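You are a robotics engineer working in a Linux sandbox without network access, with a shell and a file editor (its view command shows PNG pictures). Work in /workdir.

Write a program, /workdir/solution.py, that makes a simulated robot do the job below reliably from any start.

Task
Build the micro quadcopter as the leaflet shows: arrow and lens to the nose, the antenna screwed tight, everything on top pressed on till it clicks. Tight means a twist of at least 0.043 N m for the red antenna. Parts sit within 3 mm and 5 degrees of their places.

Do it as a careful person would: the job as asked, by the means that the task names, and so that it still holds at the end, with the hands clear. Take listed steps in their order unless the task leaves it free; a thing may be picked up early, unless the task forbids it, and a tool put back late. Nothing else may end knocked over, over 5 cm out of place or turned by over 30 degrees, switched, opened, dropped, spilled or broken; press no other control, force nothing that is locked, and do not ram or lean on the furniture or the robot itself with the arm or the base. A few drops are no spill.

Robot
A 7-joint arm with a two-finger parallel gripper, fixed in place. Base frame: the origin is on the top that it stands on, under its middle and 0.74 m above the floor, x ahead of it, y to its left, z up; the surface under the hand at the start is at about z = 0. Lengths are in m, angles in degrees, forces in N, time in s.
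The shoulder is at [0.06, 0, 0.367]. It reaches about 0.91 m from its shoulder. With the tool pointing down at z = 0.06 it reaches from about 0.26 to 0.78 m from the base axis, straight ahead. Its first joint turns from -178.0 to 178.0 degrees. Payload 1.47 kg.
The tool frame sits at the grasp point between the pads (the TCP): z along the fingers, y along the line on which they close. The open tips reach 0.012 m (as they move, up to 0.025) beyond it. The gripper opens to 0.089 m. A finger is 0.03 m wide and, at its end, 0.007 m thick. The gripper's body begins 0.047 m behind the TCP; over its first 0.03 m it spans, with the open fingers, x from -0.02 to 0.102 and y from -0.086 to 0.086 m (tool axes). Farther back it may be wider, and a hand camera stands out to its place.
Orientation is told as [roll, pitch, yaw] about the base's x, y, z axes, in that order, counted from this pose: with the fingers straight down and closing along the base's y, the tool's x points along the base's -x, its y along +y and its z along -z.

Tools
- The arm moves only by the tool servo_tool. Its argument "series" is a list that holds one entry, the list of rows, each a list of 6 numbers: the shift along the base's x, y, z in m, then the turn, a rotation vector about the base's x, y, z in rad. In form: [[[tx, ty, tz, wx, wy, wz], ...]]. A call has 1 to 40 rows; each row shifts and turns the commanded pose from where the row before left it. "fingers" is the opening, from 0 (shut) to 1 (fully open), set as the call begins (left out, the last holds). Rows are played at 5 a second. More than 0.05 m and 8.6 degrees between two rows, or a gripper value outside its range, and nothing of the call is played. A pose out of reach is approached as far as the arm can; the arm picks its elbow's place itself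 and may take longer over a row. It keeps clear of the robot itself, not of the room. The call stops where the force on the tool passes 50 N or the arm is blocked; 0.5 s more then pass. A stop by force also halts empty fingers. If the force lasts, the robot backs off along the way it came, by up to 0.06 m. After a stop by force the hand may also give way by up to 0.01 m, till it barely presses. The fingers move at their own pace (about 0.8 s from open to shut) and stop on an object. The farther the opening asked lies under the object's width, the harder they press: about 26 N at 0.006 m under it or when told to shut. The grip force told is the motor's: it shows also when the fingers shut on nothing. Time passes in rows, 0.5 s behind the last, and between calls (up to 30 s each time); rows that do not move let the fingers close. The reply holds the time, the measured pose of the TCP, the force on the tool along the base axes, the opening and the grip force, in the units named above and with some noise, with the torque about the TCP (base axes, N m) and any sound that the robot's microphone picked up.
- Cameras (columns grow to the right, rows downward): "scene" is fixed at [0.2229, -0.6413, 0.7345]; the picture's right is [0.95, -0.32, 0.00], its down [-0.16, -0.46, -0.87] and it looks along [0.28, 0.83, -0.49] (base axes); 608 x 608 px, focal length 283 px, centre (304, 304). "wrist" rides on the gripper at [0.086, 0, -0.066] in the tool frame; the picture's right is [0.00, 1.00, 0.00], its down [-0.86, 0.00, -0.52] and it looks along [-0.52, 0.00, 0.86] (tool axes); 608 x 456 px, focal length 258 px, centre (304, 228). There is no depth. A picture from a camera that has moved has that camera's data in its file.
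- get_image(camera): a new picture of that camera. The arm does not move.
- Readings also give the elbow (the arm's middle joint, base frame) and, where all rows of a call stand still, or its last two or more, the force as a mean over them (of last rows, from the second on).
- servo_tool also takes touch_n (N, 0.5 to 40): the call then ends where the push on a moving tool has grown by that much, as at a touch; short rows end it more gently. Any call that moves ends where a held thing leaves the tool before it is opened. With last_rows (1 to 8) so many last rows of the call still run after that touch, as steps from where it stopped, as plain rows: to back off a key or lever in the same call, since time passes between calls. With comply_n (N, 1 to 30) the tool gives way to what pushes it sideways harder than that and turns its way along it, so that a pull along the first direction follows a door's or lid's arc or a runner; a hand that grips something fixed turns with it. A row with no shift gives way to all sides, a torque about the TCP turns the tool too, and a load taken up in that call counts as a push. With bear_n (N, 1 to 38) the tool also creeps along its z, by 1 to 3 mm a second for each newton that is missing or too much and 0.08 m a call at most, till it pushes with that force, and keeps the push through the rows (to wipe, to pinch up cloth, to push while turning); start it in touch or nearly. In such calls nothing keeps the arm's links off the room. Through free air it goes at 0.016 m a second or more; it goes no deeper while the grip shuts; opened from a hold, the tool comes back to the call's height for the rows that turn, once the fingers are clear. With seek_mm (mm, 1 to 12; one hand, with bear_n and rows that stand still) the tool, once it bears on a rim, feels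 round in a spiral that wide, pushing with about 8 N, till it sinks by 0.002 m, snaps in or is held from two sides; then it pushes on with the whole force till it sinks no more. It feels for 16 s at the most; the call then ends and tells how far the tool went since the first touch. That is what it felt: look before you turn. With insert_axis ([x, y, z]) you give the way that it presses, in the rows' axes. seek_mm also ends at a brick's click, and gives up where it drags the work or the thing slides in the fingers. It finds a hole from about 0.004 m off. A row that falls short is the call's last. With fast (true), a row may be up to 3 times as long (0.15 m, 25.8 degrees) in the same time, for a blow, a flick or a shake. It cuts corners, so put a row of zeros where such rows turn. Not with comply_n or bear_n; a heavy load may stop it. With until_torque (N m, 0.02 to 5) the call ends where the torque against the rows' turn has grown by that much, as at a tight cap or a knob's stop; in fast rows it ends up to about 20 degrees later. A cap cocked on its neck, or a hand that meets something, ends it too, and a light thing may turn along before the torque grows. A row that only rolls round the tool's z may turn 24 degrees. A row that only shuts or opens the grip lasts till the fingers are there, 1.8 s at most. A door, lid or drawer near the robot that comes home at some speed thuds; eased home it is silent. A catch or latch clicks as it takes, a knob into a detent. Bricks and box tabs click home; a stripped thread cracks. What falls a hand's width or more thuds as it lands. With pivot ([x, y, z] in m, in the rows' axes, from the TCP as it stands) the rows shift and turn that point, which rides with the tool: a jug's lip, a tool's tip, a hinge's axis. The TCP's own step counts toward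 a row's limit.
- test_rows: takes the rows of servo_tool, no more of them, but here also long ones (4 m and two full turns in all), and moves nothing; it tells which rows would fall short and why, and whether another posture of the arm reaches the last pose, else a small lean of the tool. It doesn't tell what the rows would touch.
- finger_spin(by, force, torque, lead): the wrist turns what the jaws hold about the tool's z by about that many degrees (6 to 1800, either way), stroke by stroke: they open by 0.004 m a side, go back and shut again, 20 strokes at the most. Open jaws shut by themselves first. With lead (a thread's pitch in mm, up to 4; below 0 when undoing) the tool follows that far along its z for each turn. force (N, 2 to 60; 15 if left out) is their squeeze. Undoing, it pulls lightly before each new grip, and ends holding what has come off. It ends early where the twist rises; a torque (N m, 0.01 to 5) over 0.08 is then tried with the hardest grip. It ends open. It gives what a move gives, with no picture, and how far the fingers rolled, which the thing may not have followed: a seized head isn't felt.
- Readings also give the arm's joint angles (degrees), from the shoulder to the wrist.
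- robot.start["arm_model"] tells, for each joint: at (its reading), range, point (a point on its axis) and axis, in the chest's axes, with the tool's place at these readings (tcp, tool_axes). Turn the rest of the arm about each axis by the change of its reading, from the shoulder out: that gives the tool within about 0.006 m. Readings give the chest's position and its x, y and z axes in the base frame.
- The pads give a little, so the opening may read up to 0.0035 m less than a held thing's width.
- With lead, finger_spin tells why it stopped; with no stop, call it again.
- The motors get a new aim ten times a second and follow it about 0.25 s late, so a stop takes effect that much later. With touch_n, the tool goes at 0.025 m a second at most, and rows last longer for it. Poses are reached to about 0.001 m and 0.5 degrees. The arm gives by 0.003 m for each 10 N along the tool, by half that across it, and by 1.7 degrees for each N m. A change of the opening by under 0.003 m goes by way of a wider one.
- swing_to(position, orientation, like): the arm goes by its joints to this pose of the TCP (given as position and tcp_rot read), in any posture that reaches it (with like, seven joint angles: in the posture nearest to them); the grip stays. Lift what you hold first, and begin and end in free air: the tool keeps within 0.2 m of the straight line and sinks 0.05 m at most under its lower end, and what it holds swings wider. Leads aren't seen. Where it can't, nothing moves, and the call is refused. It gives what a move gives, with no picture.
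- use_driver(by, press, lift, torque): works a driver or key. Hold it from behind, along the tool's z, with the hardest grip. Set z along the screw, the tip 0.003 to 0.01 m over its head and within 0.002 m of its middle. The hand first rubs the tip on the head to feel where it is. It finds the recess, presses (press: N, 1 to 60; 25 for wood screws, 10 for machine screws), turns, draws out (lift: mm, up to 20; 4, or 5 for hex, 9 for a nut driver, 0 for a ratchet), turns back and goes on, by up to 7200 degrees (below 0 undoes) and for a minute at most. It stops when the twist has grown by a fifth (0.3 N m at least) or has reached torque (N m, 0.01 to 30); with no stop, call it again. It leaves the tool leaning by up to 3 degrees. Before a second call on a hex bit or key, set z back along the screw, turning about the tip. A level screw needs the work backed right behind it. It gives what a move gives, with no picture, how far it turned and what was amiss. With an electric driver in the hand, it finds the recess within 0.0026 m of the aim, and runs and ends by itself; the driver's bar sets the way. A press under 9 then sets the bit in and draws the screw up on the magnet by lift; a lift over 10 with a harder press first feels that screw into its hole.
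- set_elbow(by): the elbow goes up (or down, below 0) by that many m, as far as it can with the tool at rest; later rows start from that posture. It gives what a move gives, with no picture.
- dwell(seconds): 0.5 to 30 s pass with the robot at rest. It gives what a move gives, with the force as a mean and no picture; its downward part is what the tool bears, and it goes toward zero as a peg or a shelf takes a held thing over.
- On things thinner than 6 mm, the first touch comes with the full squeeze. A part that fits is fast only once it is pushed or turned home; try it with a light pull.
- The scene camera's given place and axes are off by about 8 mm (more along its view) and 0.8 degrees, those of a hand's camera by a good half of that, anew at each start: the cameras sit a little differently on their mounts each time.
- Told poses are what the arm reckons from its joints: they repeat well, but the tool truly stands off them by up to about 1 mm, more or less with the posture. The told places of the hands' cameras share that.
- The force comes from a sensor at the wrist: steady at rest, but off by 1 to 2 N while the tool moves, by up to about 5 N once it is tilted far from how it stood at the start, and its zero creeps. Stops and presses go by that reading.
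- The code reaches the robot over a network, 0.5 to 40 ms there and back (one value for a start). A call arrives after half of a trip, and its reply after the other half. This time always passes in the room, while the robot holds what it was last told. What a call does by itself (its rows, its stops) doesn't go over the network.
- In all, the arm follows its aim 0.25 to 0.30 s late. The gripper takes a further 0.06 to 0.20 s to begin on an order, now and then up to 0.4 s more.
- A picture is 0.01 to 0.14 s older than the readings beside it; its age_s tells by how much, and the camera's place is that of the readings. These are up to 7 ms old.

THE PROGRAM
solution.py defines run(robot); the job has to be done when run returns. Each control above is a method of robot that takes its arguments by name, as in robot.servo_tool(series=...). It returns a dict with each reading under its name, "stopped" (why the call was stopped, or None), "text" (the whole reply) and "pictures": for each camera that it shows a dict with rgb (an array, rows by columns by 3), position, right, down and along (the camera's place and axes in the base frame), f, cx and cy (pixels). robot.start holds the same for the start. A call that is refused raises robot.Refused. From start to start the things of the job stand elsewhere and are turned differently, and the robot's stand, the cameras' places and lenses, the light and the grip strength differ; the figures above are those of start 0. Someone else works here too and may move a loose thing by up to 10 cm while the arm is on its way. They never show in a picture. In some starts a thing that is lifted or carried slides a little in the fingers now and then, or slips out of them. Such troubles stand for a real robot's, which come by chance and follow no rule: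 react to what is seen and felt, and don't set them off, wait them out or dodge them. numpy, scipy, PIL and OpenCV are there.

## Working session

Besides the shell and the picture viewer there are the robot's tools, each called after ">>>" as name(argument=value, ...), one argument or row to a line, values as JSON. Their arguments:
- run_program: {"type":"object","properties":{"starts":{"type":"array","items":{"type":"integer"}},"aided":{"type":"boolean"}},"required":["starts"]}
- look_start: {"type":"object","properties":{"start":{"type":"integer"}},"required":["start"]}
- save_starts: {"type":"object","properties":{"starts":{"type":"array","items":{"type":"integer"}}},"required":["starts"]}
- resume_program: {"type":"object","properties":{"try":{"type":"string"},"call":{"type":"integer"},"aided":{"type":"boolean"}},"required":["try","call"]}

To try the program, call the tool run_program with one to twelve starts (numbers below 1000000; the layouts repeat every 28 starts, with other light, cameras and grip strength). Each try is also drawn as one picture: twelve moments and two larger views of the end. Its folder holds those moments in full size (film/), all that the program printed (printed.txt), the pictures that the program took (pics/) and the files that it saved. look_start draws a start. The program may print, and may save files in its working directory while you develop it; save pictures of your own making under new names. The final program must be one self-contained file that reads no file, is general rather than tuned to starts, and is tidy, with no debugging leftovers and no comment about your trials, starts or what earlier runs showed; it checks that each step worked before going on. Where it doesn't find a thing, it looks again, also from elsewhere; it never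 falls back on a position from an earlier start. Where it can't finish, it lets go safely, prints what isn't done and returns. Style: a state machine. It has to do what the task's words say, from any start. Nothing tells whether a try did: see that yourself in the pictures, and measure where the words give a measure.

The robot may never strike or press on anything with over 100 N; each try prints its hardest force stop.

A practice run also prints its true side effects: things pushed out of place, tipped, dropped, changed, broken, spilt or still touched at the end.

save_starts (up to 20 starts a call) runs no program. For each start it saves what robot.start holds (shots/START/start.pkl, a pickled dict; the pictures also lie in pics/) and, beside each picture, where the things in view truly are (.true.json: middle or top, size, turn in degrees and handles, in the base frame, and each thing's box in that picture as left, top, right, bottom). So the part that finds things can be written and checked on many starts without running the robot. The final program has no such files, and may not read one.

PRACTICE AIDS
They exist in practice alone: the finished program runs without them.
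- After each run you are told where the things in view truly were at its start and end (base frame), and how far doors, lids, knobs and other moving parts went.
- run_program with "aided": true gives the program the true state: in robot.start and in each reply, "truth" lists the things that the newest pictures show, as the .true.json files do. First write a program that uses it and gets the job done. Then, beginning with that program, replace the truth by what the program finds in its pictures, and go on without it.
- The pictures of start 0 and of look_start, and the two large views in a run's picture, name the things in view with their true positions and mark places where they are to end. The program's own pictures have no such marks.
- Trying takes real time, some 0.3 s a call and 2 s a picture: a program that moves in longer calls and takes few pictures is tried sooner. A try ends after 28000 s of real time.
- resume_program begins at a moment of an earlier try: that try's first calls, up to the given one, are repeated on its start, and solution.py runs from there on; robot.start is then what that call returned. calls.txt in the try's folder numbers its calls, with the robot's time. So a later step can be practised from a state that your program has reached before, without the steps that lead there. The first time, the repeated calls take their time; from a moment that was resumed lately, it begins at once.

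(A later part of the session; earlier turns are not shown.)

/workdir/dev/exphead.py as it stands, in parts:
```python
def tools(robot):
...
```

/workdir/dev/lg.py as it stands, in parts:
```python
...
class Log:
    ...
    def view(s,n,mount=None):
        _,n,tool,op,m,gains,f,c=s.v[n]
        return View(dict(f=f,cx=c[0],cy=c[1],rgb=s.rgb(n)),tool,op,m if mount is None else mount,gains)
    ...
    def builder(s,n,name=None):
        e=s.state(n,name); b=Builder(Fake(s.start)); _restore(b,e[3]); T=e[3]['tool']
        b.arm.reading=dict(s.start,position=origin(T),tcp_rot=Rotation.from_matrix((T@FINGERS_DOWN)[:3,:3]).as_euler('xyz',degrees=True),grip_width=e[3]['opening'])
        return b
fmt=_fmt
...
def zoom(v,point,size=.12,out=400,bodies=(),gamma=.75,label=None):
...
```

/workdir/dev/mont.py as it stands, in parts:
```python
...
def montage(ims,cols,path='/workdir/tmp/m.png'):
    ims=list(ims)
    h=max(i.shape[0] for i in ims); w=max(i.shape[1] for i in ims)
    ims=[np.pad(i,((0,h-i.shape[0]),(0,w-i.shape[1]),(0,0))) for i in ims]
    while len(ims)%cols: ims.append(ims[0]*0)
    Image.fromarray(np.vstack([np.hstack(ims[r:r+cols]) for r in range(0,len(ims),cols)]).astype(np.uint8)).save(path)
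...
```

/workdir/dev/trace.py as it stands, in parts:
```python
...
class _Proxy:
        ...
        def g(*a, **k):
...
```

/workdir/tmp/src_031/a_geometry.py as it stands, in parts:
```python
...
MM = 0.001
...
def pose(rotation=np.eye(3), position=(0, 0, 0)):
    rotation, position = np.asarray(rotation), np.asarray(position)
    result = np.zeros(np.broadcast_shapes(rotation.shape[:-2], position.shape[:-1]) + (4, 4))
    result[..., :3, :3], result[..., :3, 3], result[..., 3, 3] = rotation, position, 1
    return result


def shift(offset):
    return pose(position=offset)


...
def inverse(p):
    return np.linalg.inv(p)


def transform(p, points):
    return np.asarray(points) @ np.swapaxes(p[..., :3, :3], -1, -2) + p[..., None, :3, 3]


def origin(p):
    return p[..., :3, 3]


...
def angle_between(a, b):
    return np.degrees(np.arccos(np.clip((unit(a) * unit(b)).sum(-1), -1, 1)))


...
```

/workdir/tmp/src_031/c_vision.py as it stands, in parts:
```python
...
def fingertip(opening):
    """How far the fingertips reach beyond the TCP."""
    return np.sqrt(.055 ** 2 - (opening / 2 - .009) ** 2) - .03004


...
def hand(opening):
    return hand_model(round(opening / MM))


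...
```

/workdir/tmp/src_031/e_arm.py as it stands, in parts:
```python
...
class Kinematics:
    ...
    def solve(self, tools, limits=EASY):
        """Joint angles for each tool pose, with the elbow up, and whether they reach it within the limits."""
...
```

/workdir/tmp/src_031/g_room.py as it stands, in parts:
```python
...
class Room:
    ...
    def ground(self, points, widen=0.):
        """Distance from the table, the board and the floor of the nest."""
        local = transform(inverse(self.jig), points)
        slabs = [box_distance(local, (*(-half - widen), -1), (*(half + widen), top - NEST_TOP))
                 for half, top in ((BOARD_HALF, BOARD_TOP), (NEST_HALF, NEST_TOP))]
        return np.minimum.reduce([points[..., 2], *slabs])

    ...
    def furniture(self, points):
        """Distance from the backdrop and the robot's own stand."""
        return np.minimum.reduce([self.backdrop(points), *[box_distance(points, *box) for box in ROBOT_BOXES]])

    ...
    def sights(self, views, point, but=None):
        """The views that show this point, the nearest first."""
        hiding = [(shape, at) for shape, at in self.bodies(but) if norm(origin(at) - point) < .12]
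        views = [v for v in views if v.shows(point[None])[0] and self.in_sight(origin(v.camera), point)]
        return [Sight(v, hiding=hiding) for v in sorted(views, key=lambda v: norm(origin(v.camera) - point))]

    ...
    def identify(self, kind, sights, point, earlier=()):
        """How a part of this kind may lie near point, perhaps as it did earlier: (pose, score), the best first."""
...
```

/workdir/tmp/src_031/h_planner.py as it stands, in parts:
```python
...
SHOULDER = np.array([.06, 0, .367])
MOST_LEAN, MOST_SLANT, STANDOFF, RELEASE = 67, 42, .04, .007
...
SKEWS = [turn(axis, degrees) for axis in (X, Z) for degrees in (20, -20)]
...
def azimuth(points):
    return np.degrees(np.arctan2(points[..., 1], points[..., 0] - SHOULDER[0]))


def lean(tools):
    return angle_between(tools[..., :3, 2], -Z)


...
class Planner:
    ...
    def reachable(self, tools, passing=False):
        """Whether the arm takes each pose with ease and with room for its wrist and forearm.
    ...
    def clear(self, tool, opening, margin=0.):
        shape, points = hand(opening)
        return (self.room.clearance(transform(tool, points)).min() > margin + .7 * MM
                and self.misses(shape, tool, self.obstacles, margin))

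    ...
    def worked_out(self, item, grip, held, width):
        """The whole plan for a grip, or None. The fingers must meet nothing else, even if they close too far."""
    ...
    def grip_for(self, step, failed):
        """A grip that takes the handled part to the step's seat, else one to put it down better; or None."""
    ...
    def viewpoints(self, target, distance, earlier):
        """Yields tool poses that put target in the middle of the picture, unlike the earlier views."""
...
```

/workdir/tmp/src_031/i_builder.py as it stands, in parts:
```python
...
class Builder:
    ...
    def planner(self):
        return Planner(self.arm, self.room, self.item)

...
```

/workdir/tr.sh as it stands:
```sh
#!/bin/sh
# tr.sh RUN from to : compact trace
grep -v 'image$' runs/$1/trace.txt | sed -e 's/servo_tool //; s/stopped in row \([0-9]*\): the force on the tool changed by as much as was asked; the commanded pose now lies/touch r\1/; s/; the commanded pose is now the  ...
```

View /workdir/tmp/m.png

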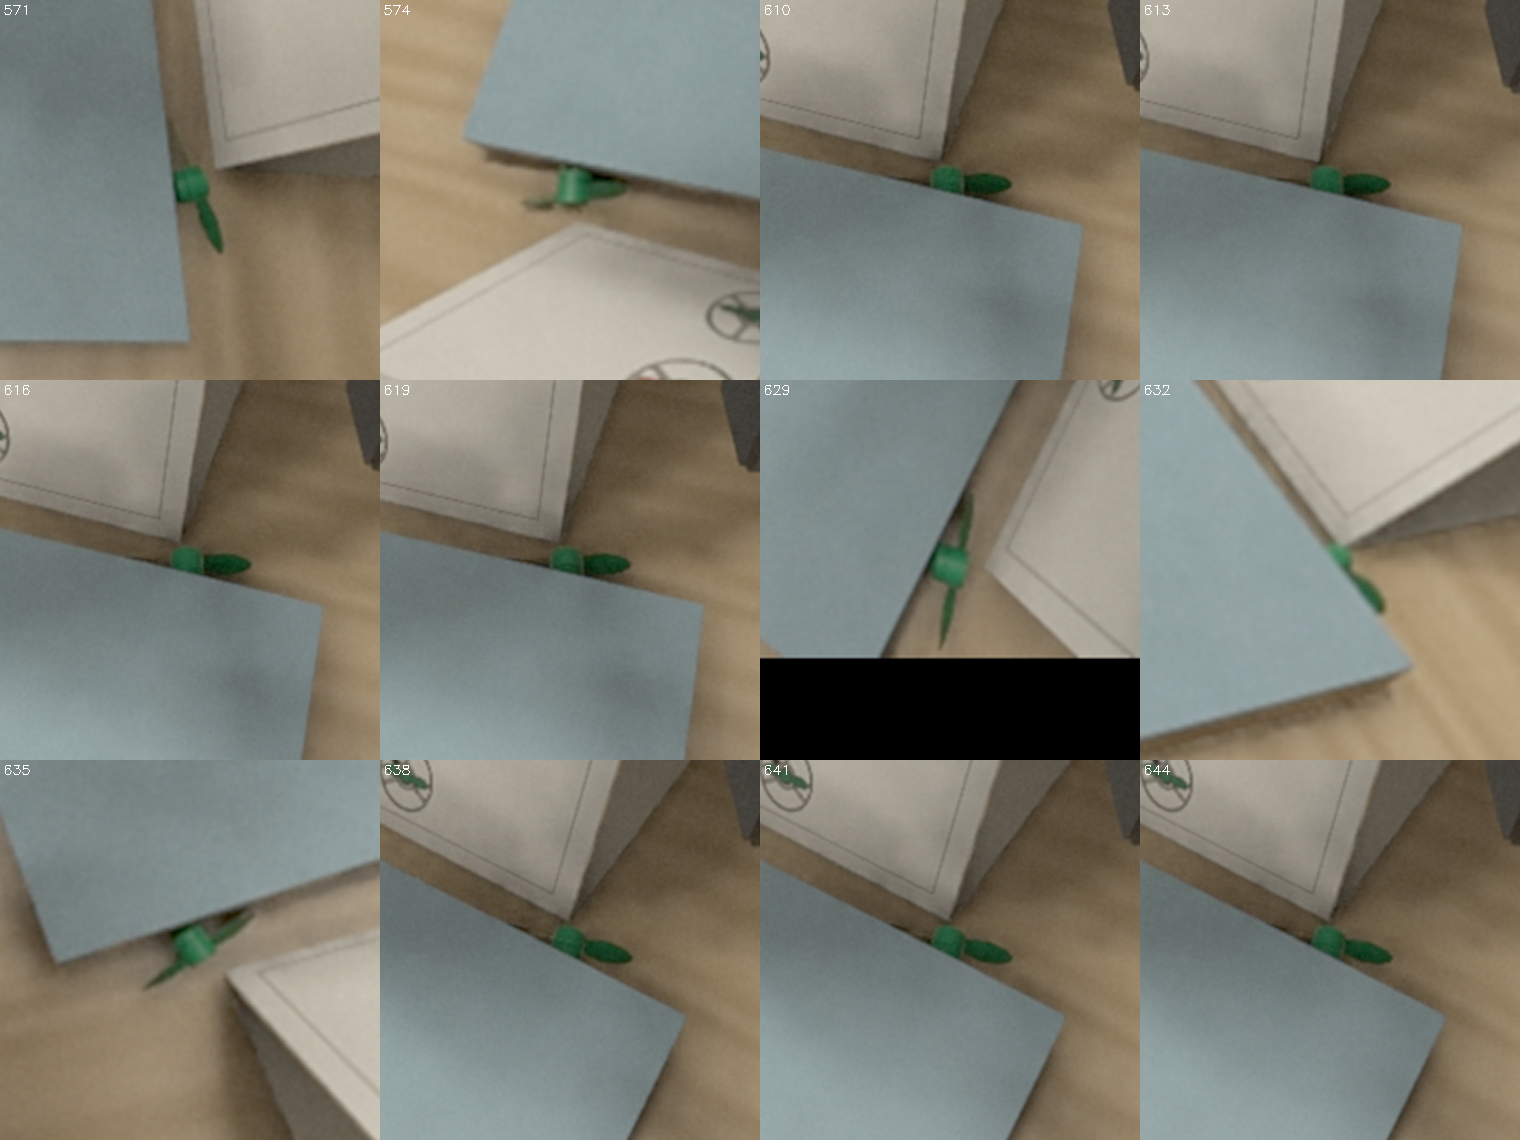

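```bash
cd /workdir && cat > tmp/h2.py <<'E'
import sys; sys.path.insert(0,'/workdir/dev')
from lg import *
L=Log('031_start84')
B=L.builder(607,'inspect'); r=B.room; it=B.item
V=[L.view(n) for n in (571,574,610,629,635)]
fits=r.identify(it.kind,r.sights(V,it.centre,it),it.centre,[it.pose])
for p,s in fits[:4]: print(fmt(p),round(s,3))
it.pose=fits[0][0]; it.near=True
t=time.time(); g=B.planner().grip_for(B.step,[]); print(time.time()-t,g and (fmt(it.pose@g.tool),g.width,g.opening,g.way,g.lift,g.askew))
pl=B.planner()
for d in (.175,.22,.26,.33):
    vs=list(islice(pl.viewpoints(it.centre,d,[]),40)); print(d,len(vs),[ (int(angle_between(origin(t@B.arm.mount)-it.centre,Z)),int(azimuth(origin(t@B.arm.mount)-it.centre+SHOULDER))) for t in vs[:14]])
montage([zoom(v,it.centre,.1,380,[(it.kind.shape,it.pose)]) for v in V],cols=5)
E
python tmp/h2.py; cat tmp/d9.py; cat tmp/c3.py
```

```text
(613.9,433.4,5.8) tilt 90.0 yaw 16.2 0.445
(613.9,433.4,5.8) tilt 90.0 yaw 16.2 0.445
(613.9,433.3,5.8) tilt 90.0 yaw -163.8 0.443
(615.1,430.4,5.0) tilt 30.7 yaw 10.8 0.333
1.3334689140319824 None
0.175 6 [(30, -74), (30, -89), (38, -86), (42, -97), (45, -107), (47, -117)]
0.22 19 [(30, -14), (30, -29), (18, -35), (14, -13), (23, -51), (30, -44), (28, -64), (30, -59), (33, -76), (30, -74), (30, -89), (38, -86), (30, -104), (30, -119)]
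0.26 23 [(30, -29), (18, -35), (14, -13), (23, -51), (11, 19), (30, -44), (11, 59), (28, -64), (30, -59), (33, -76), (30, -74), (30, -89), (38, -86), (30, -104)]
0.33 26 [(18, -35), (14, -13), (30, -44), (23, -51), (11, 19), (11, 59), (28, -64), (14, 91), (30, -59), (19, 112), (33, -76), (24, 128), (30, -74), (30, -89)]
import sys; sys.path.insert(0,'/workdir/dev')
from lg import *
import collections
def why(b):
    P=b.planner(); item=b.item; print(item.kind.name,fmt(item.pose))
    for pinch in item.kind.pinches:
        T=item.pose@pinch.tools; k=lean(T)<MOST_LEAN; n0=k.sum(); T=T[k]; G=pinch.tools[k]
        k=P.room.clearance(transform(T,hand(pinch.width)[0].corners)).min(1)>.7*MM; n1=k.sum(); T=T[k]; G=G[k]
        if not len(T): print(pinch.width,n0,n1); continue
        j,e=P.arm.kinematics.solve(T); r=P.reachable(T); rp=P.reachable(T,True)
        c=np.array([P.clear(t,pinch.width) for t in T]); w=np.array([cc and any(P.way_out(t,pinch.width+g,item) is not None for g in (.016,.011,.007)) for t,cc in zip(T,c)])
        print(pinch.width,'lean ok',n0,'corners',n1,'ik',e.sum(),'reach',r.sum(),'passing',rp.sum(),'clear',c.sum(),'way',w.sum(),'way&ik',(w&e).sum(),'way&pass',(w&rp).sum(),'way&reach',(w&r).sum())
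        seen=set()
        for i in np.nonzero(w)[0]:
            key=(round(lean(T[i])/5),round(heading(T[i])/10))
            if key not in seen: seen.add(key); print('     lean',round(lean(T[i])),'head',round(heading(T[i])),j[i].round(),e[i],rp[i],r[i],'err',apart(P.arm.kinematics.forward(j[i:i+1])[0][0],T[i])[0].round(3))
if __name__=='__main__':
    L=Log(sys.argv[1])
    for n in sys.argv[2:]: why(L.builder(int(n),'grip'))
import sys; sys.path.insert(0,'/workdir/dev')
from sim import *
import os
seed=int(sys.argv[1]); rng=np.random.default_rng(seed); T0=time.time()
def settle(kind,room,xy,R):
    C=np.vstack([kind.shape.corners,kind.shape.cloud[::4]])-(0,0,kind.balance)
    def need(R):
        p=C@np.swapaxes(R,-1,-2)+(*xy,0); return (room.ground_height(p)-p[...,2]).max(-1)
    D=turn(turn(Z,np.arange(0,360,22.5))[:,:3,0],1)[0,:,:3,:3] if 0 else Rotation.from_rotvec(np.radians(1.5)*turn(Z,np.arange(0,360,22.5))[:,:3,0]).as_matrix()
    for _ in range(150):
        h=need(D@R); k=h.argmin()
        if h[k]>=need(R)-1e-7: break
        R=D[k]@R
    return pose(R,(*xy,need(R)))@shift((0,0,-kind.balance))
scenes={n:scene(n) for n in (21,1,10,17,19,2,25,27,4)}
bad=tot=0
while time.time()-T0<float(sys.argv[2]):
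    n=rng.choice(list(scenes)); arm,r0=scenes[n]; i=rng.choice([0,1,2,3,4,5,8,9,12]) if len(sys.argv)<4 else int(sys.argv[3]); step=steps[i]; kind=step.kind
    room=Room(r0.frame); room.leaflet=r0.leaflet; room.loose=list(r0.loose)
    for s in steps[:i+1]:
        its=[x for x in room.loose if x.kind is s.kind]
        if its: room.loose.remove(its[0])
        if s is not step: room.built.append(Item(s.kind,room.frame@s.seat))
    xy=transform(room.jig,[[rng.uniform(-.35,.35),rng.uniform(-.2,.14),0]])[0,:2]
    if not .27<norm(xy)<.85: continue
    T=settle(kind,room,xy,Rotation.random(random_state=rng).as_matrix() if rng.random()<.7 else turn(Z,rng.uniform(0,360))[:3,:3]); item=Item(kind,T)
    if room.on_build(item.cloud).any() or room.furniture(item.cloud).min()<.015 or room.furniture(item.cloud+.06*Z).min()<0 or KDTree(room.obstacles()[:,:3]).query(item.cloud)[0].min()<.015: continue
    room.loose.append(item); put(arm,shift(origin(room.frame)+.15*Z)@turn(Z,azimuth(origin(room.frame))+180)@FINGERS_DOWN)
    loc=(inverse(room.jig)@T)[:3,3].round(3); t=time.time()
    ok,odd,out=handle(arm,room,item,step); tot+=1; bad+=not ok
    if not ok or out.count('down')>int(os.environ.get('D',2)): print('OK ' if ok else 'BAD',n,i,loc,out,'%.0fs'%(time.time()-t),flush=True)
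    if not ok: pickle.dump((n,i,T),open(f'/workdir/tmp/bad_{seed}_{tot}.pkl','wb'))
print(bad,'of',tot)
```

```bash
cd /workdir && cat src/a_geometry.py
```

```text
"""Builds the micro quadcopter.

The wrist camera finds the frame and the parts by fitting solid models to its pictures. A planner
picks grips that clear the surroundings, and sets a part down to grip it anew where no single grip
takes it to its seat. A state machine takes the parts in the leaflet's order and checks every step.

Poses are 4x4 matrices. Lengths are in m and angles in degrees; only the models are drawn in mm.
"""
from contextlib import suppress
from dataclasses import dataclass, field, replace
from enum import Enum, auto
from functools import cached_property, lru_cache, partial
from itertools import chain, compress, islice, product

import cv2
import numpy as np
from scipy.spatial import ConvexHull, KDTree
from scipy.spatial.transform import Rotation

cv2.setNumThreads(1)


# ---------------------------------------------------------------------------------------- geometry

MM = 0.001
X, Y, Z = np.eye(3)
norm = np.linalg.norm


def unit(v):
    v = np.asarray(v, float)
    return v / np.maximum(norm(v, axis=-1, keepdims=True), 1e-12)


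def pose(rotation=np.eye(3), position=(0, 0, 0)):
    rotation, position = np.asarray(rotation), np.asarray(position)
    result = np.zeros(np.broadcast_shapes(rotation.shape[:-2], position.shape[:-1]) + (4, 4))
    result[..., :3, :3], result[..., :3, 3], result[..., 3, 3] = rotation, position, 1
    return result


def shift(offset):
    return pose(position=offset)


def turn(axis, degrees):
    return pose(Rotation.from_rotvec(np.multiply.outer(np.radians(degrees), axis)).as_matrix())


def inverse(p):
    return np.linalg.inv(p)


def transform(p, points):
    return np.asarray(points) @ np.swapaxes(p[..., :3, :3], -1, -2) + p[..., None, :3, 3]


def origin(p):
    return p[..., :3, 3]


def difference(a, b):
    """The shift and the rotation vector (rad) that take pose a to pose b."""
    spin = Rotation.from_matrix(b[..., :3, :3] @ np.swapaxes(a[..., :3, :3], -1, -2))
    return np.concatenate([origin(b) - origin(a), spin.as_rotvec()], axis=-1)


def advance(p, step):
    """Undoes difference()."""
    spin = Rotation.from_rotvec(step[..., 3:]).as_matrix()
    return pose(spin @ p[..., :3, :3], origin(p) + step[..., :3])


def apart(a, b):
    step = difference(a, b)
    return norm(step[..., :3], axis=-1), np.degrees(norm(step[..., 3:], axis=-1))


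def angle_between(a, b):
    return np.degrees(np.arccos(np.clip((unit(a) * unit(b)).sum(-1), -1, 1)))


def align(a, b):
    """The smallest rotation that takes direction a to direction b."""
    axis = np.cross(a, b)
    if norm(axis) < 1e-9:
        axis = np.cross(a, [0.6, 0.8, 0] if abs(a[2]) > 0.5 else Z)
    return turn(unit(axis), angle_between(a, b))


def directions(count):
    """Unit vectors spread evenly over the sphere."""
    k = np.arange(count)
    height = 1 - (2 * k + 1) / count
    ring, around = np.sqrt(1 - height ** 2), k * np.pi * (3 - np.sqrt(5))
    return np.c_[ring * np.cos(around), ring * np.sin(around), height]


def grid(*axes):
    return np.stack(np.meshgrid(*axes, indexing='ij'), -1).reshape(-1, len(axes))


def ramp(value, low, high):
    return np.clip((value - low) / (high - low), 0, 1)


def box_distance(points, low, high):
    """Signed distance from points to an axis-parallel box."""
    beyond = np.maximum(np.asarray(low) - points, points - np.asarray(high))
    return norm(np.maximum(beyond, 0), axis=-1) + np.minimum(beyond.max(-1), 0)


# ----------------------------------------------------------------------------------------- colours

CHROMA = {'yellow': (.54, .54), 'orange': (.69, .24), 'red': (.69, 0), 'purple': (0, -.35),
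          'blue': (-.36, -.29), 'green': (-.44, .34), 'circuit': (-.13, .19), 'white': (.05, .04),
          'board': (-.14, 0), 'wood': (.29, .19)}
COLOURS = [*CHROMA, 'black', 'label', 'shaded']   # the last is white that takes a tint from around it
NOTHING = -1


@lru_cache
def colour_table():
    """For each colour and each coarse RGB value, how far that value is of this colour (0 to 1)."""
    rgb = grid(*[np.arange(2, 256, 4, dtype=np.float32)] * 3)
    red, green, blue = rgb.T
    level = rgb.max(1)
    chroma = np.c_[red - (green + blue) / 2, .866 * (green - blue)] / (level[:, None] + 10)
    table = []
    for name, own in CHROMA.items():
        share = np.ones(len(rgb))
        for rival, other in CHROMA.items():
            if rival != name and (name, rival) not in (('green', 'circuit'), ('blue', 'board')):
                way = np.subtract(own, other)
                share = np.minimum(share, (chroma - other) @ way / (way @ way))
        if name == 'blue':
            share = np.minimum(share, -chroma[:, 1] / .26)
        table.append(ramp(share, .1, .7) * (ramp(level, 35, 65) if name == 'white' else 1))
    warmth, cast = chroma[:, 0], abs(chroma[:, 1] - .04 - chroma[:, 0] / 2)
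    shaded = ramp(warmth, -.1, -.03) * ramp(warmth, .28, .2) * ramp(cast, .14, .07) * ramp(level, 22, 38)
    return np.array(table + [ramp(level, 85, 50), ramp(chroma[:, 1], -.13, -.04), shaded], np.float32)


def likeness(rgb, colour):
    index = np.clip(rgb, 0, 255).astype(np.int32) >> 2
    return colour_table()[colour, (index[..., 0] << 12) + (index[..., 1] << 6) + index[..., 2]]


# ------------------------------------------------------------------------------------------ solids

def prism(outline, z0, z1):
    return np.array([(x, y, z) for z in (z0, z1) for x, y in outline], float)


def box(x0, x1, y0, y1, z0, z1):
    return prism([(x0, y0), (x1, y0), (x1, y1), (x0, y1)], z0, z1)


def circle(radius, sides):
    around = np.arange(sides) * 2 * np.pi / sides
    return np.c_[np.cos(around), np.sin(around)] * radius * 2 / (1 + np.cos(np.pi / sides))


def lathe(profile, at=(0, 0), sides=16):
    return np.array([(x, y, z) for radius, z in profile for x, y in circle(radius, sides) + at])


def cylinder(radius, z0, z1, at=(0, 0), sides=16):
    return lathe([(radius, z0), (radius, z1)], at, sides)


def tube(inner, outer, z0, z1, sides):
    a, b = circle(inner, sides), circle(outer, sides)
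    return [prism([a[k - 1], a[k], b[k - 1], b[k]], z0, z1) for k in range(sides)]


def plate(half_x, half_y, corner, z0, z1):
    centres = grid([corner - half_x, half_x - corner], [corner - half_y, half_y - corner])
    return prism([c + p for c in centres for p in circle(corner, 12)], z0, z1)


def bevelled(half_x, half_y, height, bevel):
    return np.vstack([box(i - half_x, half_x - i, j - half_y, half_y - j, k, height - k)
                      for i, j, k in bevel * (1 - np.eye(3))])


def mirrored(solid, axis=X):
    return [solid, solid * (1 - 2 * axis)]


def painted(colour, *solids):
    return [(colour, solid) for solid in solids]


class Shape:
    """A body made of coloured convex solids, each given by its corners in mm."""
    SIGHTS = directions(150)
    SKETCH = 64

    def __init__(self, solids):
        self.colours = np.array([COLOURS.index(colour) for colour, _ in solids] + [NOTHING])
        self.hulls = [ConvexHull(corners * MM) for _, corners in solids]
        self.corners = np.vstack([hull.points[hull.vertices] for hull in self.hulls])
        self.middle = (self.corners.min(0) + self.corners.max(0)) / 2
        self.radius = norm(self.corners - self.middle, axis=1).max()
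        faces = [hull.equations[np.unique(hull.equations.round(6), axis=0, return_index=True)[1]]
                 for hull in self.hulls]
        self.planes = np.vstack(faces).astype(np.float32)
        self.first_plane = np.cumsum([0] + [len(f) for f in faces[:-1]])
        self.sketches = {}

    def distance(self, points):
        """A lower bound of each point's distance from the body, below zero inside it."""
        heights = self.planes[:, :3] @ points.T.astype(np.float32) + self.planes[:, 3:]
        return np.maximum.reduceat(heights, self.first_plane).min(0)

    def cast(self, eye, rays):
        """The solid that each ray meets first (-1 for none), and after how many ray lengths."""
        slope = rays.astype(np.float32) @ self.planes[:, :3].T
        height = (self.planes[:, :3] @ eye + self.planes[:, 3]).astype(np.float32)
        reach = -height / np.where(slope == 0, 1e-12, slope)
        enter = np.maximum.reduceat(np.where(slope < 0, reach, -1), self.first_plane, axis=1)
        leave = np.minimum.reduceat(np.where(slope < 0, np.inf, reach), self.first_plane, axis=1)
        enter = np.where((enter < leave) & (enter > 0), enter, np.inf)
        depth = enter.min(1)
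        return np.where(np.isfinite(depth), enter.argmin(1), -1), depth

    @cached_property
    def edges(self):
        """Points along all edges, shuffled: place, direction, both face normals and the solid."""
        rows, chance = [], np.random.default_rng(0)
        for index, hull in enumerate(self.hulls):
            face, corner = np.nonzero(hull.neighbors > np.arange(len(hull.simplices))[:, None])
            a, b = (hull.points[hull.simplices[face, (corner + k) % 3]] for k in (1, 2))
            left, right = hull.equations[face, :3], hull.equations[hull.neighbors[face, corner], :3]
            count = (norm(b - a, axis=1) / MM + chance.random(len(a))).astype(int)
            count[((left * right).sum(1) > .9999) | (self.colours[index] == COLOURS.index('label'))] = 0
            k = np.repeat(np.arange(len(a)), count)
            along = (np.arange(len(k)) - (np.cumsum(count) - count)[k] + .5) / count[k]
            rows.append(np.c_[a[k] + along[:, None] * (b - a)[k], unit(b - a)[k], left[k], right[k],
                              np.full(len(k), index)])
        rows = chance.permutation(np.vstack(rows))
        return (*np.split(rows[:, :12], 4, axis=1), rows[:, 12].astype(int))

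    @cached_property
    def surface(self):
        """Points on the outer faces, shuffled: place, normal and the solid."""
        rows, chance = [], np.random.default_rng(0)
        for index, hull in enumerate(self.hulls):
            a, b, c = np.swapaxes(hull.points[hull.simplices], 0, 1)
            area = norm(np.cross(b - a, c - a), axis=1)
            k = chance.choice(len(a), int(hull.area / (1.5 * MM) ** 2) + 1, p=area / area.sum())
            u, v = np.sort(chance.random((2, len(k), 1)), axis=0)
            rows.append(np.c_[a[k] * u + b[k] * (v - u) + c[k] * (1 - v), hull.equations[k, :3],
                              np.full(len(k), index)])
        rows = chance.permutation(np.vstack(rows))
        rows = rows[self.distance(rows[:, :3] + rows[:, 3:6] * .05 * MM) > 0]
        return rows[:, :3], rows[:, 3:6], rows[:, 6].astype(int)

    @cached_property
    def cloud(self):
        """Points that cover the body about 2.5 mm apart, to test it against other bodies."""
        points = np.vstack([self.corners, self.edges[0], self.surface[0]])
        return points[np.unique((points / (2.5 * MM)).round(), axis=0, return_index=True)[1]]

    def patch(self, colour):
        place, _, solid = self.surface
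        return place[self.colours[solid] == COLOURS.index(colour)]

    def balanced(self, solids, count):
        """Picks among points on the given solids so that small patches of colour are not lost."""
        colours = self.colours[solids]
        rank = np.zeros(len(colours))
        for colour in np.unique(colours):
            total = (colours == colour).sum()
            rank[colours == colour] = np.arange(total) / np.sqrt(total)
        return np.argsort(rank)[:count]

    def outline(self, eye, count):
        """Edges seen from eye. A row: place, normal across the sight, colours inside and outside."""
        place, direction, left, right, solid = self.edges
        rays = place - eye
        facing = ((left * rays).sum(1) < 0).astype(int) + ((right * rays).sum(1) < 0)
        crease = (facing == 2) & ((left * right).sum(1) < .3)
        k = np.nonzero(((facing == 1) | crease) & (abs((direction * unit(rays)).sum(1)) < .95))[0]
        k = k[self.balanced(solid[k], 3 * count)]
        normal = unit(np.cross(direction[k], rays[k]))
        normal *= np.where((normal * (left[k] + right[k])).sum(1) < 0, -1, 1)[:, None]
        probes = rays[k] + np.multiply.outer([-.15 * MM, -.7 * MM, .7 * MM], normal)
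        hit, depth = (a.reshape(3, -1) for a in self.cast(eye, probes.reshape(-1, 3)))
        inside, outside = self.colours[solid[k]], self.colours[hit[2]]
        stepped = (depth[2] - 1) * norm(rays[k], axis=1) > 3 * MM
        shown = np.where(crease[k], hit[2] == solid[k], (inside != outside) | stepped)
        shown &= (hit[0] == solid[k]) & (self.colours[hit[1]] == inside)
        return np.c_[place[k], normal, inside, outside][shown][:count]

    def patches(self, eye, count):
        """Surface seen from eye. A row: place and colour."""
        place, normal, solid = self.surface
        k = np.nonzero((normal * unit(eye - place)).sum(1) > np.modf(place.sum(1) * 1e5)[0] ** 2)[0]
        k = k[self.balanced(solid[k], 2 * count)]
        k = k[self.cast(eye, place[k] - eye)[0] == solid[k]][:count]
        return np.c_[place[k], self.colours[solid[k]]]

    def sketch(self, eyes):
        """Outlines and patches for many eyes at once, from the nearest of a fixed set of sights."""
        nearest = ((eyes - self.middle) @ self.SIGHTS.T).argmax(1)
        for k in set(nearest) - set(self.sketches):
            eye = self.middle + .18 * self.SIGHTS[k]
            self.sketches[k] = [np.resize(rows, (self.SKETCH, rows.shape[1])).astype(np.float32)
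                                for rows in (self.outline(eye, self.SKETCH), self.patches(eye, self.SKETCH))]
        return [np.array(rows) for rows in zip(*[self.sketches[k] for k in nearest])]
```

```bash
cd /workdir && cat tmp/g2.py; cat > tmp/h3.py <<'E'
import sys; sys.path.insert(0,'/workdir/dev')
from lg import *
L=Log('031_start84')
B=L.builder(607,'inspect'); r=B.room; it=B.item
V=[L.view(n) for n in (571,574,610,629,635)]
it.pose=r.identify(it.kind,r.sights(V,it.centre,it),it.centre,[it.pose])[0][0]; it.near=True
P=B.planner(); item=it
print(transform(inverse(r.jig),transform(it.pose,[[0,0,0],[0,0,.0125],[.024,0,.0036],[-.024,0,.0036]]))*1000)
print(transform(inverse(r.leaflet),transform(it.pose,[[0,0,0],[0,0,.0125],[.024,0,.0036],[-.024,0,.0036]]))*1000)
for pinch in [*it.kind.pinches,*it.kind.nips]:
  for skew in [pose(),*SKEWS]:
    tips=shift(fingertip(pinch.width)*Z); G=pinch.tools@tips@skew@inverse(tips)
    T=item.pose@G; k=lean(T)<MOST_LEAN; n0=k.sum(); T=T[k]; G=G[k]; H=pinch.tools[k]
    C=transform(T,hand(pinch.width)[0].corners)
    g=r.ground(C,1.5*MM).min(1)>.7*MM; f=r.furniture(C).min(1)>.7*MM
    k=g&f; T=T[k]; G=G[k]; H=H[k]
    if not len(T): print(round(pinch.width*1000),n0,g.sum(),f.sum(),0); continue
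    rr=P.reachable(T); c=np.array([P.clear(t,pinch.width) for t in T]); j,e=P.arm.kinematics.solve(T)
    w=np.array([P.worked_out(item,a,b,pinch.width) is not None for a,b in zip(G,H)])
    print(round(pinch.width*1000),n0,g.sum(),f.sum(),k.sum(),'ik',e.sum(),'reach',rr.sum(),'clear',c.sum(),'worked',w.sum(),'both',(w&rr).sum())
E
python tmp/h3.py
```

```text
import sys; sys.path.insert(0,'/workdir/dev')
from lg import *
def why(b):
    P=b.planner(); item=b.item; print(item.kind.name,fmt(item.pose),item.pose[:3,:3].round(2).tolist())
    for pinch in item.kind.nips:
        T=item.pose@pinch.tools; k=lean(T)<MOST_LEAN; n0=k.sum(); T=T[k]; G=pinch.tools[k]
        k=P.room.clearance(transform(T,hand(pinch.width)[0].corners)).min(1)>.7*MM; n1=k.sum(); T=T[k]; G=G[k]
        if not len(T): print(pinch.width,n0,n1); continue
        r=P.reachable(T); T=T[r]; G=G[r]
        c=np.array([P.clear(t,pinch.width) for t in T],bool); T=T[c]; G=G[c]
        c2=np.array([P.closes(item,g,g,pinch.width) for g in G],bool); T=T[c2]; G=G[c2]
        w=np.array([any(P.way_out(t,pinch.width+g,item) is not None for g in (.016,.011,.007)) for t in T],bool)
        w2=np.array([any(P.way_out(t,pinch.width+g,item,True) is not None for g in (.016,.011,.007)) for t in T[w]],bool)
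        print(pinch.width,'lean ok',n0,'corners',n1,'reach',r.sum(),'clear',c.sum(),'closes',c2.sum(),'way',w.sum(),'nosnag',w2.sum())
    for d in [Z,*item.pose[:3,:3].T[:1]*np.sign(item.pose[2,0])]:
        cloud=item.cloud; eye=cloud.mean(0)+d; out=[]
        for shape,at in P.room.bodies(but=item):
            pts=transform(inverse(at),[eye,*cloud]); out.append((shape.cast(pts[0],pts[1:]-pts[0])[1]<.997).mean())
        print('  covered',d,np.round(out,3))
if __name__=='__main__':
  for a in sys.argv[1:]:
    name,n=a.split(':'); why(Log(name).builder(int(n),'grip'))
[[239.62 154.02 -20.24]
 [243.11 142.02 -20.24]
 [263.67 157.27 -20.24]
 [217.58 143.86 -20.24]]
[[ 209.75 -100.57    5.76]
 [ 213.62 -112.45    5.76]
 [ 233.69  -96.56    5.76]
 [ 188.04 -111.41    5.76]]
11 0 0 0 0
11 0 0 0 0
11 0 0 0 0
11 0 0 0 0
11 0 0 0 0
11 0 0 0 0
11 0 0 0 0
11 0 0 0 0
11 0 0 0 0
11 0 0 0 0
11 196 0 34 0
11 210 0 53 0
11 210 0 54 0
11 196 0 31 0
11 196 0 22 0
49 546 10 153 3 ik 3 reach 3 clear 0 worked 0 both 0
49 546 0 113 0
49 546 0 112 0
49 546 16 50 0
49 546 0 186 0
12 546 0 0 0
12 546 0 14 0
12 546 0 14 0
12 546 0 0 0
12 546 0 20 0
11 546 2 131 0
11 518 0 113 0
11 518 0 108 0
11 546 0 124 0
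11 546 0 107 0
1 546 10 33 0
1 546 34 49 0
1 546 34 31 0
1 546 18 51 0
1 546 17 40 0
9 0 0 0 0
9 315 0 176 0
9 315 0 209 0
9 0 0 0 0
9 0 0 0 0
1 182 12 17 0
1 182 26 25 0
1 182 26 16 1 ik 0 reach 0 clear 1 worked 0 both 0
1 182 16 25 0
1 182 15 16 0
1 546 0 67 0
1 546 0 94 0
1 546 0 94 0
1 546 0 114 0
1 546 0 54 0
9 42 0 0 0
9 315 0 3 0
9 315 0 0 0
9 42 0 0 0
9 42 0 0 0
1 182 0 74 0
1 182 0 47 0
1 182 0 47 0
1 182 0 54 0
1 182 0 42 0
```

```bash
cd /workdir && for a in "031_start76 470 500" "031_start83 380 400" "031_start83 455 475" "031_start88 432 452" "031_start88 495 512"; do echo "---- $a"; ./tr.sh $a 150 | grep -v set_elbow | sed 's/ j=.*\]//' ; done
```

```text
---- 031_start76 470 500
  #470 t=780.6 3 {touch_n: 3} p=[0.4249,0.2368,0.0865] rot=[-0.1,0.4,-179.7] F=[-0.2,0.2,0.1] w=0.012 g=28.3
  #471 t=782.6 7 {touch_n: 3} p=[0.4255,0.2371,0.0799] rot=[0.4,0.7,179.8] F=[-0.2,0.0,0.1] w=0.012 g=27.9
  #472 t=783.4 1 p=[0.4253,0.2372,0.0789] rot=[0.4,0.7,179.8] F=[0.1,0.1,0.0] w=0.012 g=28.0 HEARD snap
  pressed clicked=True height 0.7
  #473 t=784.3 1 {fingers: 0.207} p=[0.4252,0.2371,0.0796] rot=[0.4,0.6,179.8] F=[-0.3,0.0,0.4] w=0.018 g=0.1
  #474 t=785.9 5 p=[0.4247,0.237,0.1187] rot=[0.4,0.6,179.8] F=[-0.2,0.1,0.0] w=0.018 g=0.1
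== check #474 t=785.9 tries=1 built=11 green propeller (425.6,236.7,52.0) tilt 0.2 yaw 179.7 score 0.83
  on_seat True clicked=True score 0.77 off (-0.2,0.2,-0.1) tilt 0.5 yaw -0.1
== choose #475 t=785.9 tries=0 built=12 
== inspect #475 t=785.9 tries=0 built=12 orange propeller (595.7,228.8,18.1) tilt 0.0 yaw -86.0 score 0.79
  #477 t=789.0 8 {fingers: 1.0} p=[0.6075,0.2294,0.1086] rot=[0.0,0.1,179.8] F=[0.0,0.0,0.1] w=0.0888 g=0.1
  #480 t=793.3 18 {fingers: 1.0} p=[0.5888,0.2386,0.1096] rot=[-0.2,-0.1,-60.0] F=[-0.5,0.1,0.2] w=0.0888 g=0.0
== grip #481 t=793.3 tries=0 built=12 orange propeller (596.0,228.8,18.1) tilt 0.0 yaw -86.1 score 0.87
  grip_for 0.2s direct=True w=11.4 open=27.4 lean=0 slant=0 heading=71 at=[-0.   0.  28.4]
  #482 t=795.2 1 {fingers: 0.308} p=[0.5887,0.2384,0.1099] rot=[-0.1,-0.2,-60.1] F=[0.1,0.3,0.1] w=0.0268 g=0.1
  #484 t=797.2 6 p=[0.5953,0.2295,0.0862] rot=[-0.1,0.0,-86.2] F=[-0.1,0.1,0.1] w=0.0268 g=0.0
  confirm True (596.0,229.0,18.1) tilt 0.0 yaw -86.1
  #487 t=799.5 8 {touch_n: 4} p=[0.5951,0.2291,0.0466] rot=[-0.1,0.0,-86.2] F=[-0.1,0.2,0.2] w=0.0268 g=0.0
  #488 t=800.6 1 {fingers: 0.0} p=[0.5951,0.2291,0.0465] rot=[-0.1,0.0,-86.2] F=[-0.1,0.1,0.3] w=0.0 g=23.4
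  #489 t=801.8 1 {fingers: 0.308} p=[0.595,0.2291,0.0464] rot=[-0.1,0.0,-86.2] F=[-0.1,0.0,0.2] w=0.0268 g=0.1
  #490 t=803.2 4 p=[0.595,0.229,0.0861] rot=[-0.2,0.0,-86.2] F=[-0.2,0.0,0.0] w=0.0268 g=0.1
  !! grip: the fingers missed the orange propeller
== choose #490 t=803.2 tries=1 built=12 orange propeller (596.0,229.0,18.1) tilt 0.0 yaw -86.1 score 0.87
== inspect #490 t=803.2 tries=1 built=12 orange propeller (596.0,229.0,18.1) tilt 0.0 yaw -86.1 score 0.87
  #492 t=805.2 7 {fingers: 1.0} p=[0.6004,0.2397,0.1097] rot=[-0.1,0.1,-119.6] F=[-0.2,-0.1,0.1] w=0.0888 g=0.2
  #495 t=809.5 18 {fingers: 1.0} p=[0.6018,0.2191,0.1093] rot=[-0.1,0.0,120.1] F=[0.0,0.0,0.2] w=0.0888 g=0.0
  discover 0.4s missing 0 frame (375.2,278.8,26.0) tilt 0.0 yaw -0.1
     orange propeller (615.5,293.7,18.1) tilt 0.0 yaw 179.2 0.86
  !! inspect: the orange propeller is not where it was seen
== choose #496 t=809.5 tries=2 built=12 orange propeller (596.0,229.0,18.1) tilt 0.0 yaw -86.1 score 0.87
== inspect #496 t=809.5 tries=2 built=12 orange propeller (615.5,293.7,18.1) tilt 0.0 yaw 179.2 score 0.86
  #498 t=812.9 10 {fingers: 1.0} p=[0.6267,0.2945,0.1103] rot=[0.1,0.0,-179.8] F=[0.0,0.2,0.2] w=0.0888 g=0.1
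---- 031_start83 380 400
  #380 t=643.1 3 {touch_n: 3} p=[0.3304,0.2388,0.0878] rot=[0.6,-10.9,-179.8] F=[-0.1,0.0,-0.5] w=0.012 g=27.5
  #381 t=645.1 7 {touch_n: 3} p=[0.3302,0.2387,0.0807] rot=[0.7,-10.7,179.8] F=[-0.4,-0.2,-0.5] w=0.012 g=28.4
  #382 t=645.8 1 p=[0.3302,0.2387,0.08] rot=[0.7,-10.7,179.8] F=[-0.6,-0.4,0.2] w=0.012 g=27.7
  #383 t=646.5 1 p=[0.3303,0.2386,0.0801] rot=[0.7,-10.7,179.8] F=[-0.4,-0.3,0.2] w=0.012 g=27.5
  #384 t=647.3 1 p=[0.3299,0.2383,0.0789] rot=[0.7,-10.7,179.8] F=[-0.5,-0.4,-0.2] w=0.012 g=27.5 HEARD snap
  pressed clicked=True height -0.0
  #385 t=648.4 1 {fingers: 0.207} p=[0.3299,0.2383,0.0789] rot=[0.7,-10.7,179.8] F=[-0.2,0.0,-0.6] w=0.0179 g=0.1
  #386 t=650.0 5 p=[0.3301,0.2386,0.1193] rot=[0.7,-10.6,179.8] F=[-0.3,0.2,-0.7] w=0.0179 g=0.2
== check #386 t=650.0 tries=0 built=9 orange propeller (325.3,238.1,51.3) tilt 0.0 yaw -0.4 score 0.84
  on_seat True clicked=True score 0.68 off (0.0,-0.0,0.9) tilt 0.2 yaw 0.1
== choose #387 t=650.0 tries=0 built=10 
== inspect #387 t=650.0 tries=0 built=10 green propeller (415.2,187.6,18.1) tilt 0.0 yaw 132.7 score 0.79
  #389 t=652.0 7 {fingers: 1.0} p=[0.4205,0.1906,0.105] rot=[-0.1,-0.2,179.9] F=[-0.5,-0.1,-0.6] w=0.0888 g=0.1
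  #392 t=656.3 18 {fingers: 1.0} p=[0.4108,0.1907,0.1053] rot=[0.1,-0.1,-60.2] F=[-0.4,0.1,-0.6] w=0.0888 g=0.0
== grip #393 t=656.3 tries=0 built=10 green propeller (415.6,187.7,18.1) tilt 0.0 yaw 132.6 score 0.78
  grip_for 3.5s direct=True w=11.4 open=18.4 lean=0 slant=0 heading=-45 at=[-0.  -0.  33.1]
  #394 t=662.0 1 {fingers: 0.207} p=[0.4109,0.1907,0.1053] rot=[0.1,-0.2,-60.2] F=[-0.3,0.1,-0.6] w=0.0184 g=0.0
  #396 t=666.6 20 p=[0.4159,0.1871,0.0909] rot=[-0.1,-0.1,162.5] F=[-0.5,-0.1,-0.8] w=0.0184 g=0.0
  confirm True (415.5,187.7,18.1) tilt 0.0 yaw 132.6
  #399 t=668.2 8 {touch_n: 4} p=[0.4162,0.1877,0.077] rot=[-0.2,-0.1,162.7] F=[-0.7,0.6,0.3] w=0.0184 g=0.5 STOP touch r5 on 
  #400 t=668.9 1 {fingers: 0.207} p=[0.4162,0.1875,0.077] rot=[-0.2,-0.1,162.6] F=[-0.3,0.5,0.1] w=0.0184 g=0.0
---- 031_start83 455 475
  #455 t=739.7 1 p=[0.3253,0.3213,0.0807] rot=[-0.5,0.5,179.5] F=[-2.3,0.4,-0.7] w=0.012 g=28.0
  #456 t=740.4 1 p=[0.3253,0.3216,0.08] rot=[-0.5,0.6,179.4] F=[-1.8,0.0,0.4] w=0.012 g=27.4
  #457 t=741.2 1 p=[0.3252,0.3216,0.08] rot=[-0.5,0.6,179.4] F=[-1.4,0.0,0.5] w=0.012 g=27.7
  #458 t=741.9 1 p=[0.3246,0.3216,0.079] rot=[-0.4,0.4,179.5] F=[-2.3,0.2,0.5] w=0.012 g=28.2 HEARD snap
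  pressed clicked=True height -0.8
  #459 t=742.9 1 {fingers: 0.207} p=[0.3257,0.3218,0.0789] rot=[-0.4,0.4,179.5] F=[-0.4,-0.4,-0.8] w=0.0179 g=0.1
  #460 t=744.4 5 p=[0.3257,0.3215,0.1189] rot=[-0.4,0.4,179.4] F=[-0.4,-0.6,-0.9] w=0.0179 g=0.1
== check #460 t=744.4 tries=2 built=10 green propeller (324.9,321.7,50.5) tilt 0.2 yaw 179.9 score 0.84
  on_seat True clicked=True score 0.69 off (0.0,-0.3,0.0) tilt 0.7 yaw 0.2
== choose #461 t=744.4 tries=0 built=11 
== inspect #461 t=744.4 tries=0 built=11 green propeller (415.5,187.7,18.1) tilt 0.0 yaw 132.6 score 0.78
  #463 t=746.9 9 {fingers: 1.0} p=[0.4206,0.1907,0.1052] rot=[0.1,0.0,-180.0] F=[-0.3,-0.4,-0.8] w=0.0888 g=0.0
  #466 t=751.4 19 {fingers: 1.0} p=[0.4108,0.1895,0.1052] rot=[-0.2,0.3,-45.1] F=[-0.4,-0.5,-0.7] w=0.0888 g=0.0
== grip #467 t=751.4 tries=0 built=11 green propeller (415.6,187.7,18.1) tilt 0.0 yaw 132.7 score 0.80
  grip_for 3.4s direct=True w=11.4 open=18.4 lean=0 slant=0 heading=-45 at=[-0.  -0.  33.1]
  #468 t=756.6 1 {fingers: 0.207} p=[0.4108,0.1895,0.1052] rot=[-0.2,0.3,-45.2] F=[-0.5,-0.4,-0.7] w=0.0184 g=0.1
  #470 t=761.6 22 p=[0.415,0.1873,0.0911] rot=[-0.2,-0.2,162.4] F=[-0.3,-0.2,-0.6] w=0.0184 g=0.0
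  confirm True (415.5,187.7,18.1) tilt 0.0 yaw 132.7
  #473 t=763.2 8 {touch_n: 4} p=[0.4155,0.1876,0.0767] rot=[-0.3,-0.2,162.6] F=[-0.9,0.3,1.0] w=0.0184 g=0.3 STOP touch r5 on
  #474 t=764.0 1 {fingers: 0.207} p=[0.4155,0.1873,0.0766] rot=[-0.3,-0.2,162.5] F=[-0.6,0.9,0.9] w=0.0189 g=0.0
  #475 t=764.9 2 p=[0.4144,0.1868,0.0906] rot=[0.2,-0.1,162.5] F=[-0.3,-0.4,-0.5] w=0.0184 g=0.0
  !! grip: the fingers missed the green propeller
== choose #475 t=764.9 tries=1 built=11 green propeller (415.5,187.7,18.1) tilt 0.0 yaw 132.7 score 0.80
== inspect #475 t=764.9 tries=1 built=11 green propeller (415.5,187.7,18.1) tilt 0.0 yaw 132.7 score 0.80
---- 031_start88 432 452
  #432 t=703.6 26 p=[0.4777,0.3234,0.0994] rot=[0.6,-0.1,16.5] F=[0.5,0.3,0.6] w=0.0568 g=25.8
  hold moved 0.05 turned 0.4 score 0.79 part (477.2,324.0,70.2) tilt 0.4 yaw -120.1
  frame (427.1,280.6,26.0) tilt 0.0 yaw -0.2
  #434 t=705.1 3 {touch_n: 3} p=[0.4781,0.323,0.0896] rot=[0.6,0.4,16.5] F=[0.7,0.5,0.5] w=0.0568 g=25.5
  #435 t=710.1 22 {touch_n: 3} p=[0.4782,0.3228,0.0684] rot=[0.5,0.4,16.5] F=[-0.1,-0.5,2.3] w=0.0568 g=25.8
  #436 t=710.8 1 p=[0.4777,0.3224,0.0675] rot=[0.4,0.3,16.5] F=[-0.6,-0.3,1.7] w=0.0568 g=25.4 HEARD snap
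  pressed clicked=True height 1.3
  #437 t=712.2 1 {fingers: 0.731} p=[0.4781,0.3231,0.0667] rot=[0.7,0.3,16.5] F=[0.6,0.4,0.7] w=0.0647 g=0.1
  #438 t=713.5 4 p=[0.4783,0.3237,0.1064] rot=[0.6,0.3,16.5] F=[0.8,0.3,0.6] w=0.0647 g=0.0
== check #438 t=713.5 tries=0 built=8 duct (477.0,322.9,38.3) tilt 0.1 yaw -120.1 score 0.70
  on_seat True clicked=True score 0.82 off (-0.2,0.0,1.5) tilt 0.3 yaw 0.6
== choose #439 t=713.5 tries=0 built=9 
== inspect #439 t=713.5 tries=0 built=9 orange propeller (393.9,385.5,18.1) tilt 0.0 yaw -135.9 score 0.86
  #441 t=716.5 11 {fingers: 1.0} p=[0.394,0.3892,0.1101] rot=[-0.1,-0.1,-29.9] F=[0.7,0.3,0.8] w=0.0888 g=0.1
  #444 t=722.2 25 {fingers: 1.0} p=[0.3945,0.3835,0.1098] rot=[0.0,-0.2,165.0] F=[0.7,0.2,0.9] w=0.0888 g=0.0
== grip #445 t=722.2 tries=0 built=9 orange propeller (393.9,385.0,18.6) tilt 0.4 yaw -135.6 score 0.85
  grip_for 0.2s direct=True w=11.4 open=18.4 lean=10 slant=10 heading=-5 at=[ 3.8  0.  29. ]
  #446 t=724.4 1 {fingers: 0.207} p=[0.3944,0.3832,0.1098] rot=[0.0,-0.2,165.0] F=[0.9,0.5,0.7] w=0.0185 g=0.1
  #448 t=727.4 11 p=[0.3906,0.3829,0.0869] rot=[-0.3,10.4,-135.5] F=[0.5,0.4,0.6] w=0.0185 g=0.1
  confirm True (393.7,385.2,18.1) tilt 0.0 yaw -135.7
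  #451 t=729.4 9 {touch_n: 4} p=[0.3916,0.3834,0.0659] rot=[0.2,10.2,-135.5] F=[0.8,0.7,0.8] w=0.0185 g=0.1 STOP touch r7 on 
  #452 t=730.1 1 {fingers: 0.207} p=[0.391,0.3828,0.0661] rot=[0.2,10.1,-135.5] F=[0.5,0.4,0.6] w=0.0185 g=0.1
---- 031_start88 495 512
== grip #495 t=787.9 tries=0 built=10 green propeller (247.9,102.8,-0.7) tilt 1.4 yaw -97.6 score 0.83
  grip_for 0.2s direct=True w=11.4 open=27.4 lean=20 slant=20 heading=54 at=[ 2.3  0.  30.5]
  #496 t=789.9 1 {fingers: 0.308} p=[0.2736,0.1203,0.0855] rot=[-20.1,0.2,-60.0] F=[1.1,0.8,0.7] w=0.0271 g=0.0
  #498 t=792.9 12 p=[0.2442,0.1008,0.0694] rot=[1.5,-19.8,-98.1] F=[0.8,0.7,0.6] w=0.0271 g=0.1
  confirm True (248.2,103.0,0.1) tilt 0.0 yaw -97.5
  #501 t=795.3 8 {touch_n: 4} p=[0.247,0.1012,0.0309] rot=[-0.1,-20.1,-97.5] F=[0.9,0.6,0.8] w=0.0271 g=0.0
  #502 t=796.4 1 {fingers: 0.0} p=[0.2469,0.1008,0.0306] rot=[-0.1,-20.1,-97.6] F=[1.4,0.6,0.9] w=0.0119 g=26.4
  #503 t=797.8 4 p=[0.2457,0.101,0.0712] rot=[0.0,-20.2,-97.6] F=[1.3,0.7,0.6] w=0.0119 g=25.8
  hold moved 0.75 turned 0.9 score 0.57 part (246.5,103.5,40.1) tilt 0.5 yaw -98.3
== seat #504 t=797.8 tries=0 built=10 green propeller (248.2,103.0,0.1) tilt 0.0 yaw -97.5 score 0.83
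  #506 t=803.2 23 p=[0.3758,0.3233,0.1015] rot=[-0.5,-19.9,-179.0] F=[1.2,0.5,0.7] w=0.0119 g=26.8
  !! measure_hold: the green propeller is not in the fingers as it should be
  !! seat: the green propeller is not in the fingers as it should be
== set_down #507 t=803.2 tries=1 built=10 green propeller (248.2,103.0,0.1) tilt 0.0 yaw -97.5 score 0.83
  #509 t=808.0 19 p=[0.5846,0.2189,0.0739] rot=[-0.7,-19.8,-157.9] F=[1.2,0.6,0.8] w=0.0119 g=25.8
  hold moved 0.34 turned 0.9 score 0.70 part (587.3,219.7,42.6) tilt 0.7 yaw -158.2
  #511 t=809.8 6 {touch_n: 3} p=[0.5844,0.2195,0.0516] rot=[-0.1,-19.8,-157.5] F=[1.3,0.7,0.9] w=0.0119 g=25.9
  #512 t=811.3 4 {touch_n: 2} p=[0.5849,0.22,0.0499] rot=[-0.1,-19.8,-157.5] F=[1.2,0.6,0.9] w=0.0119 g=25.6 STOP touch r4 o
```

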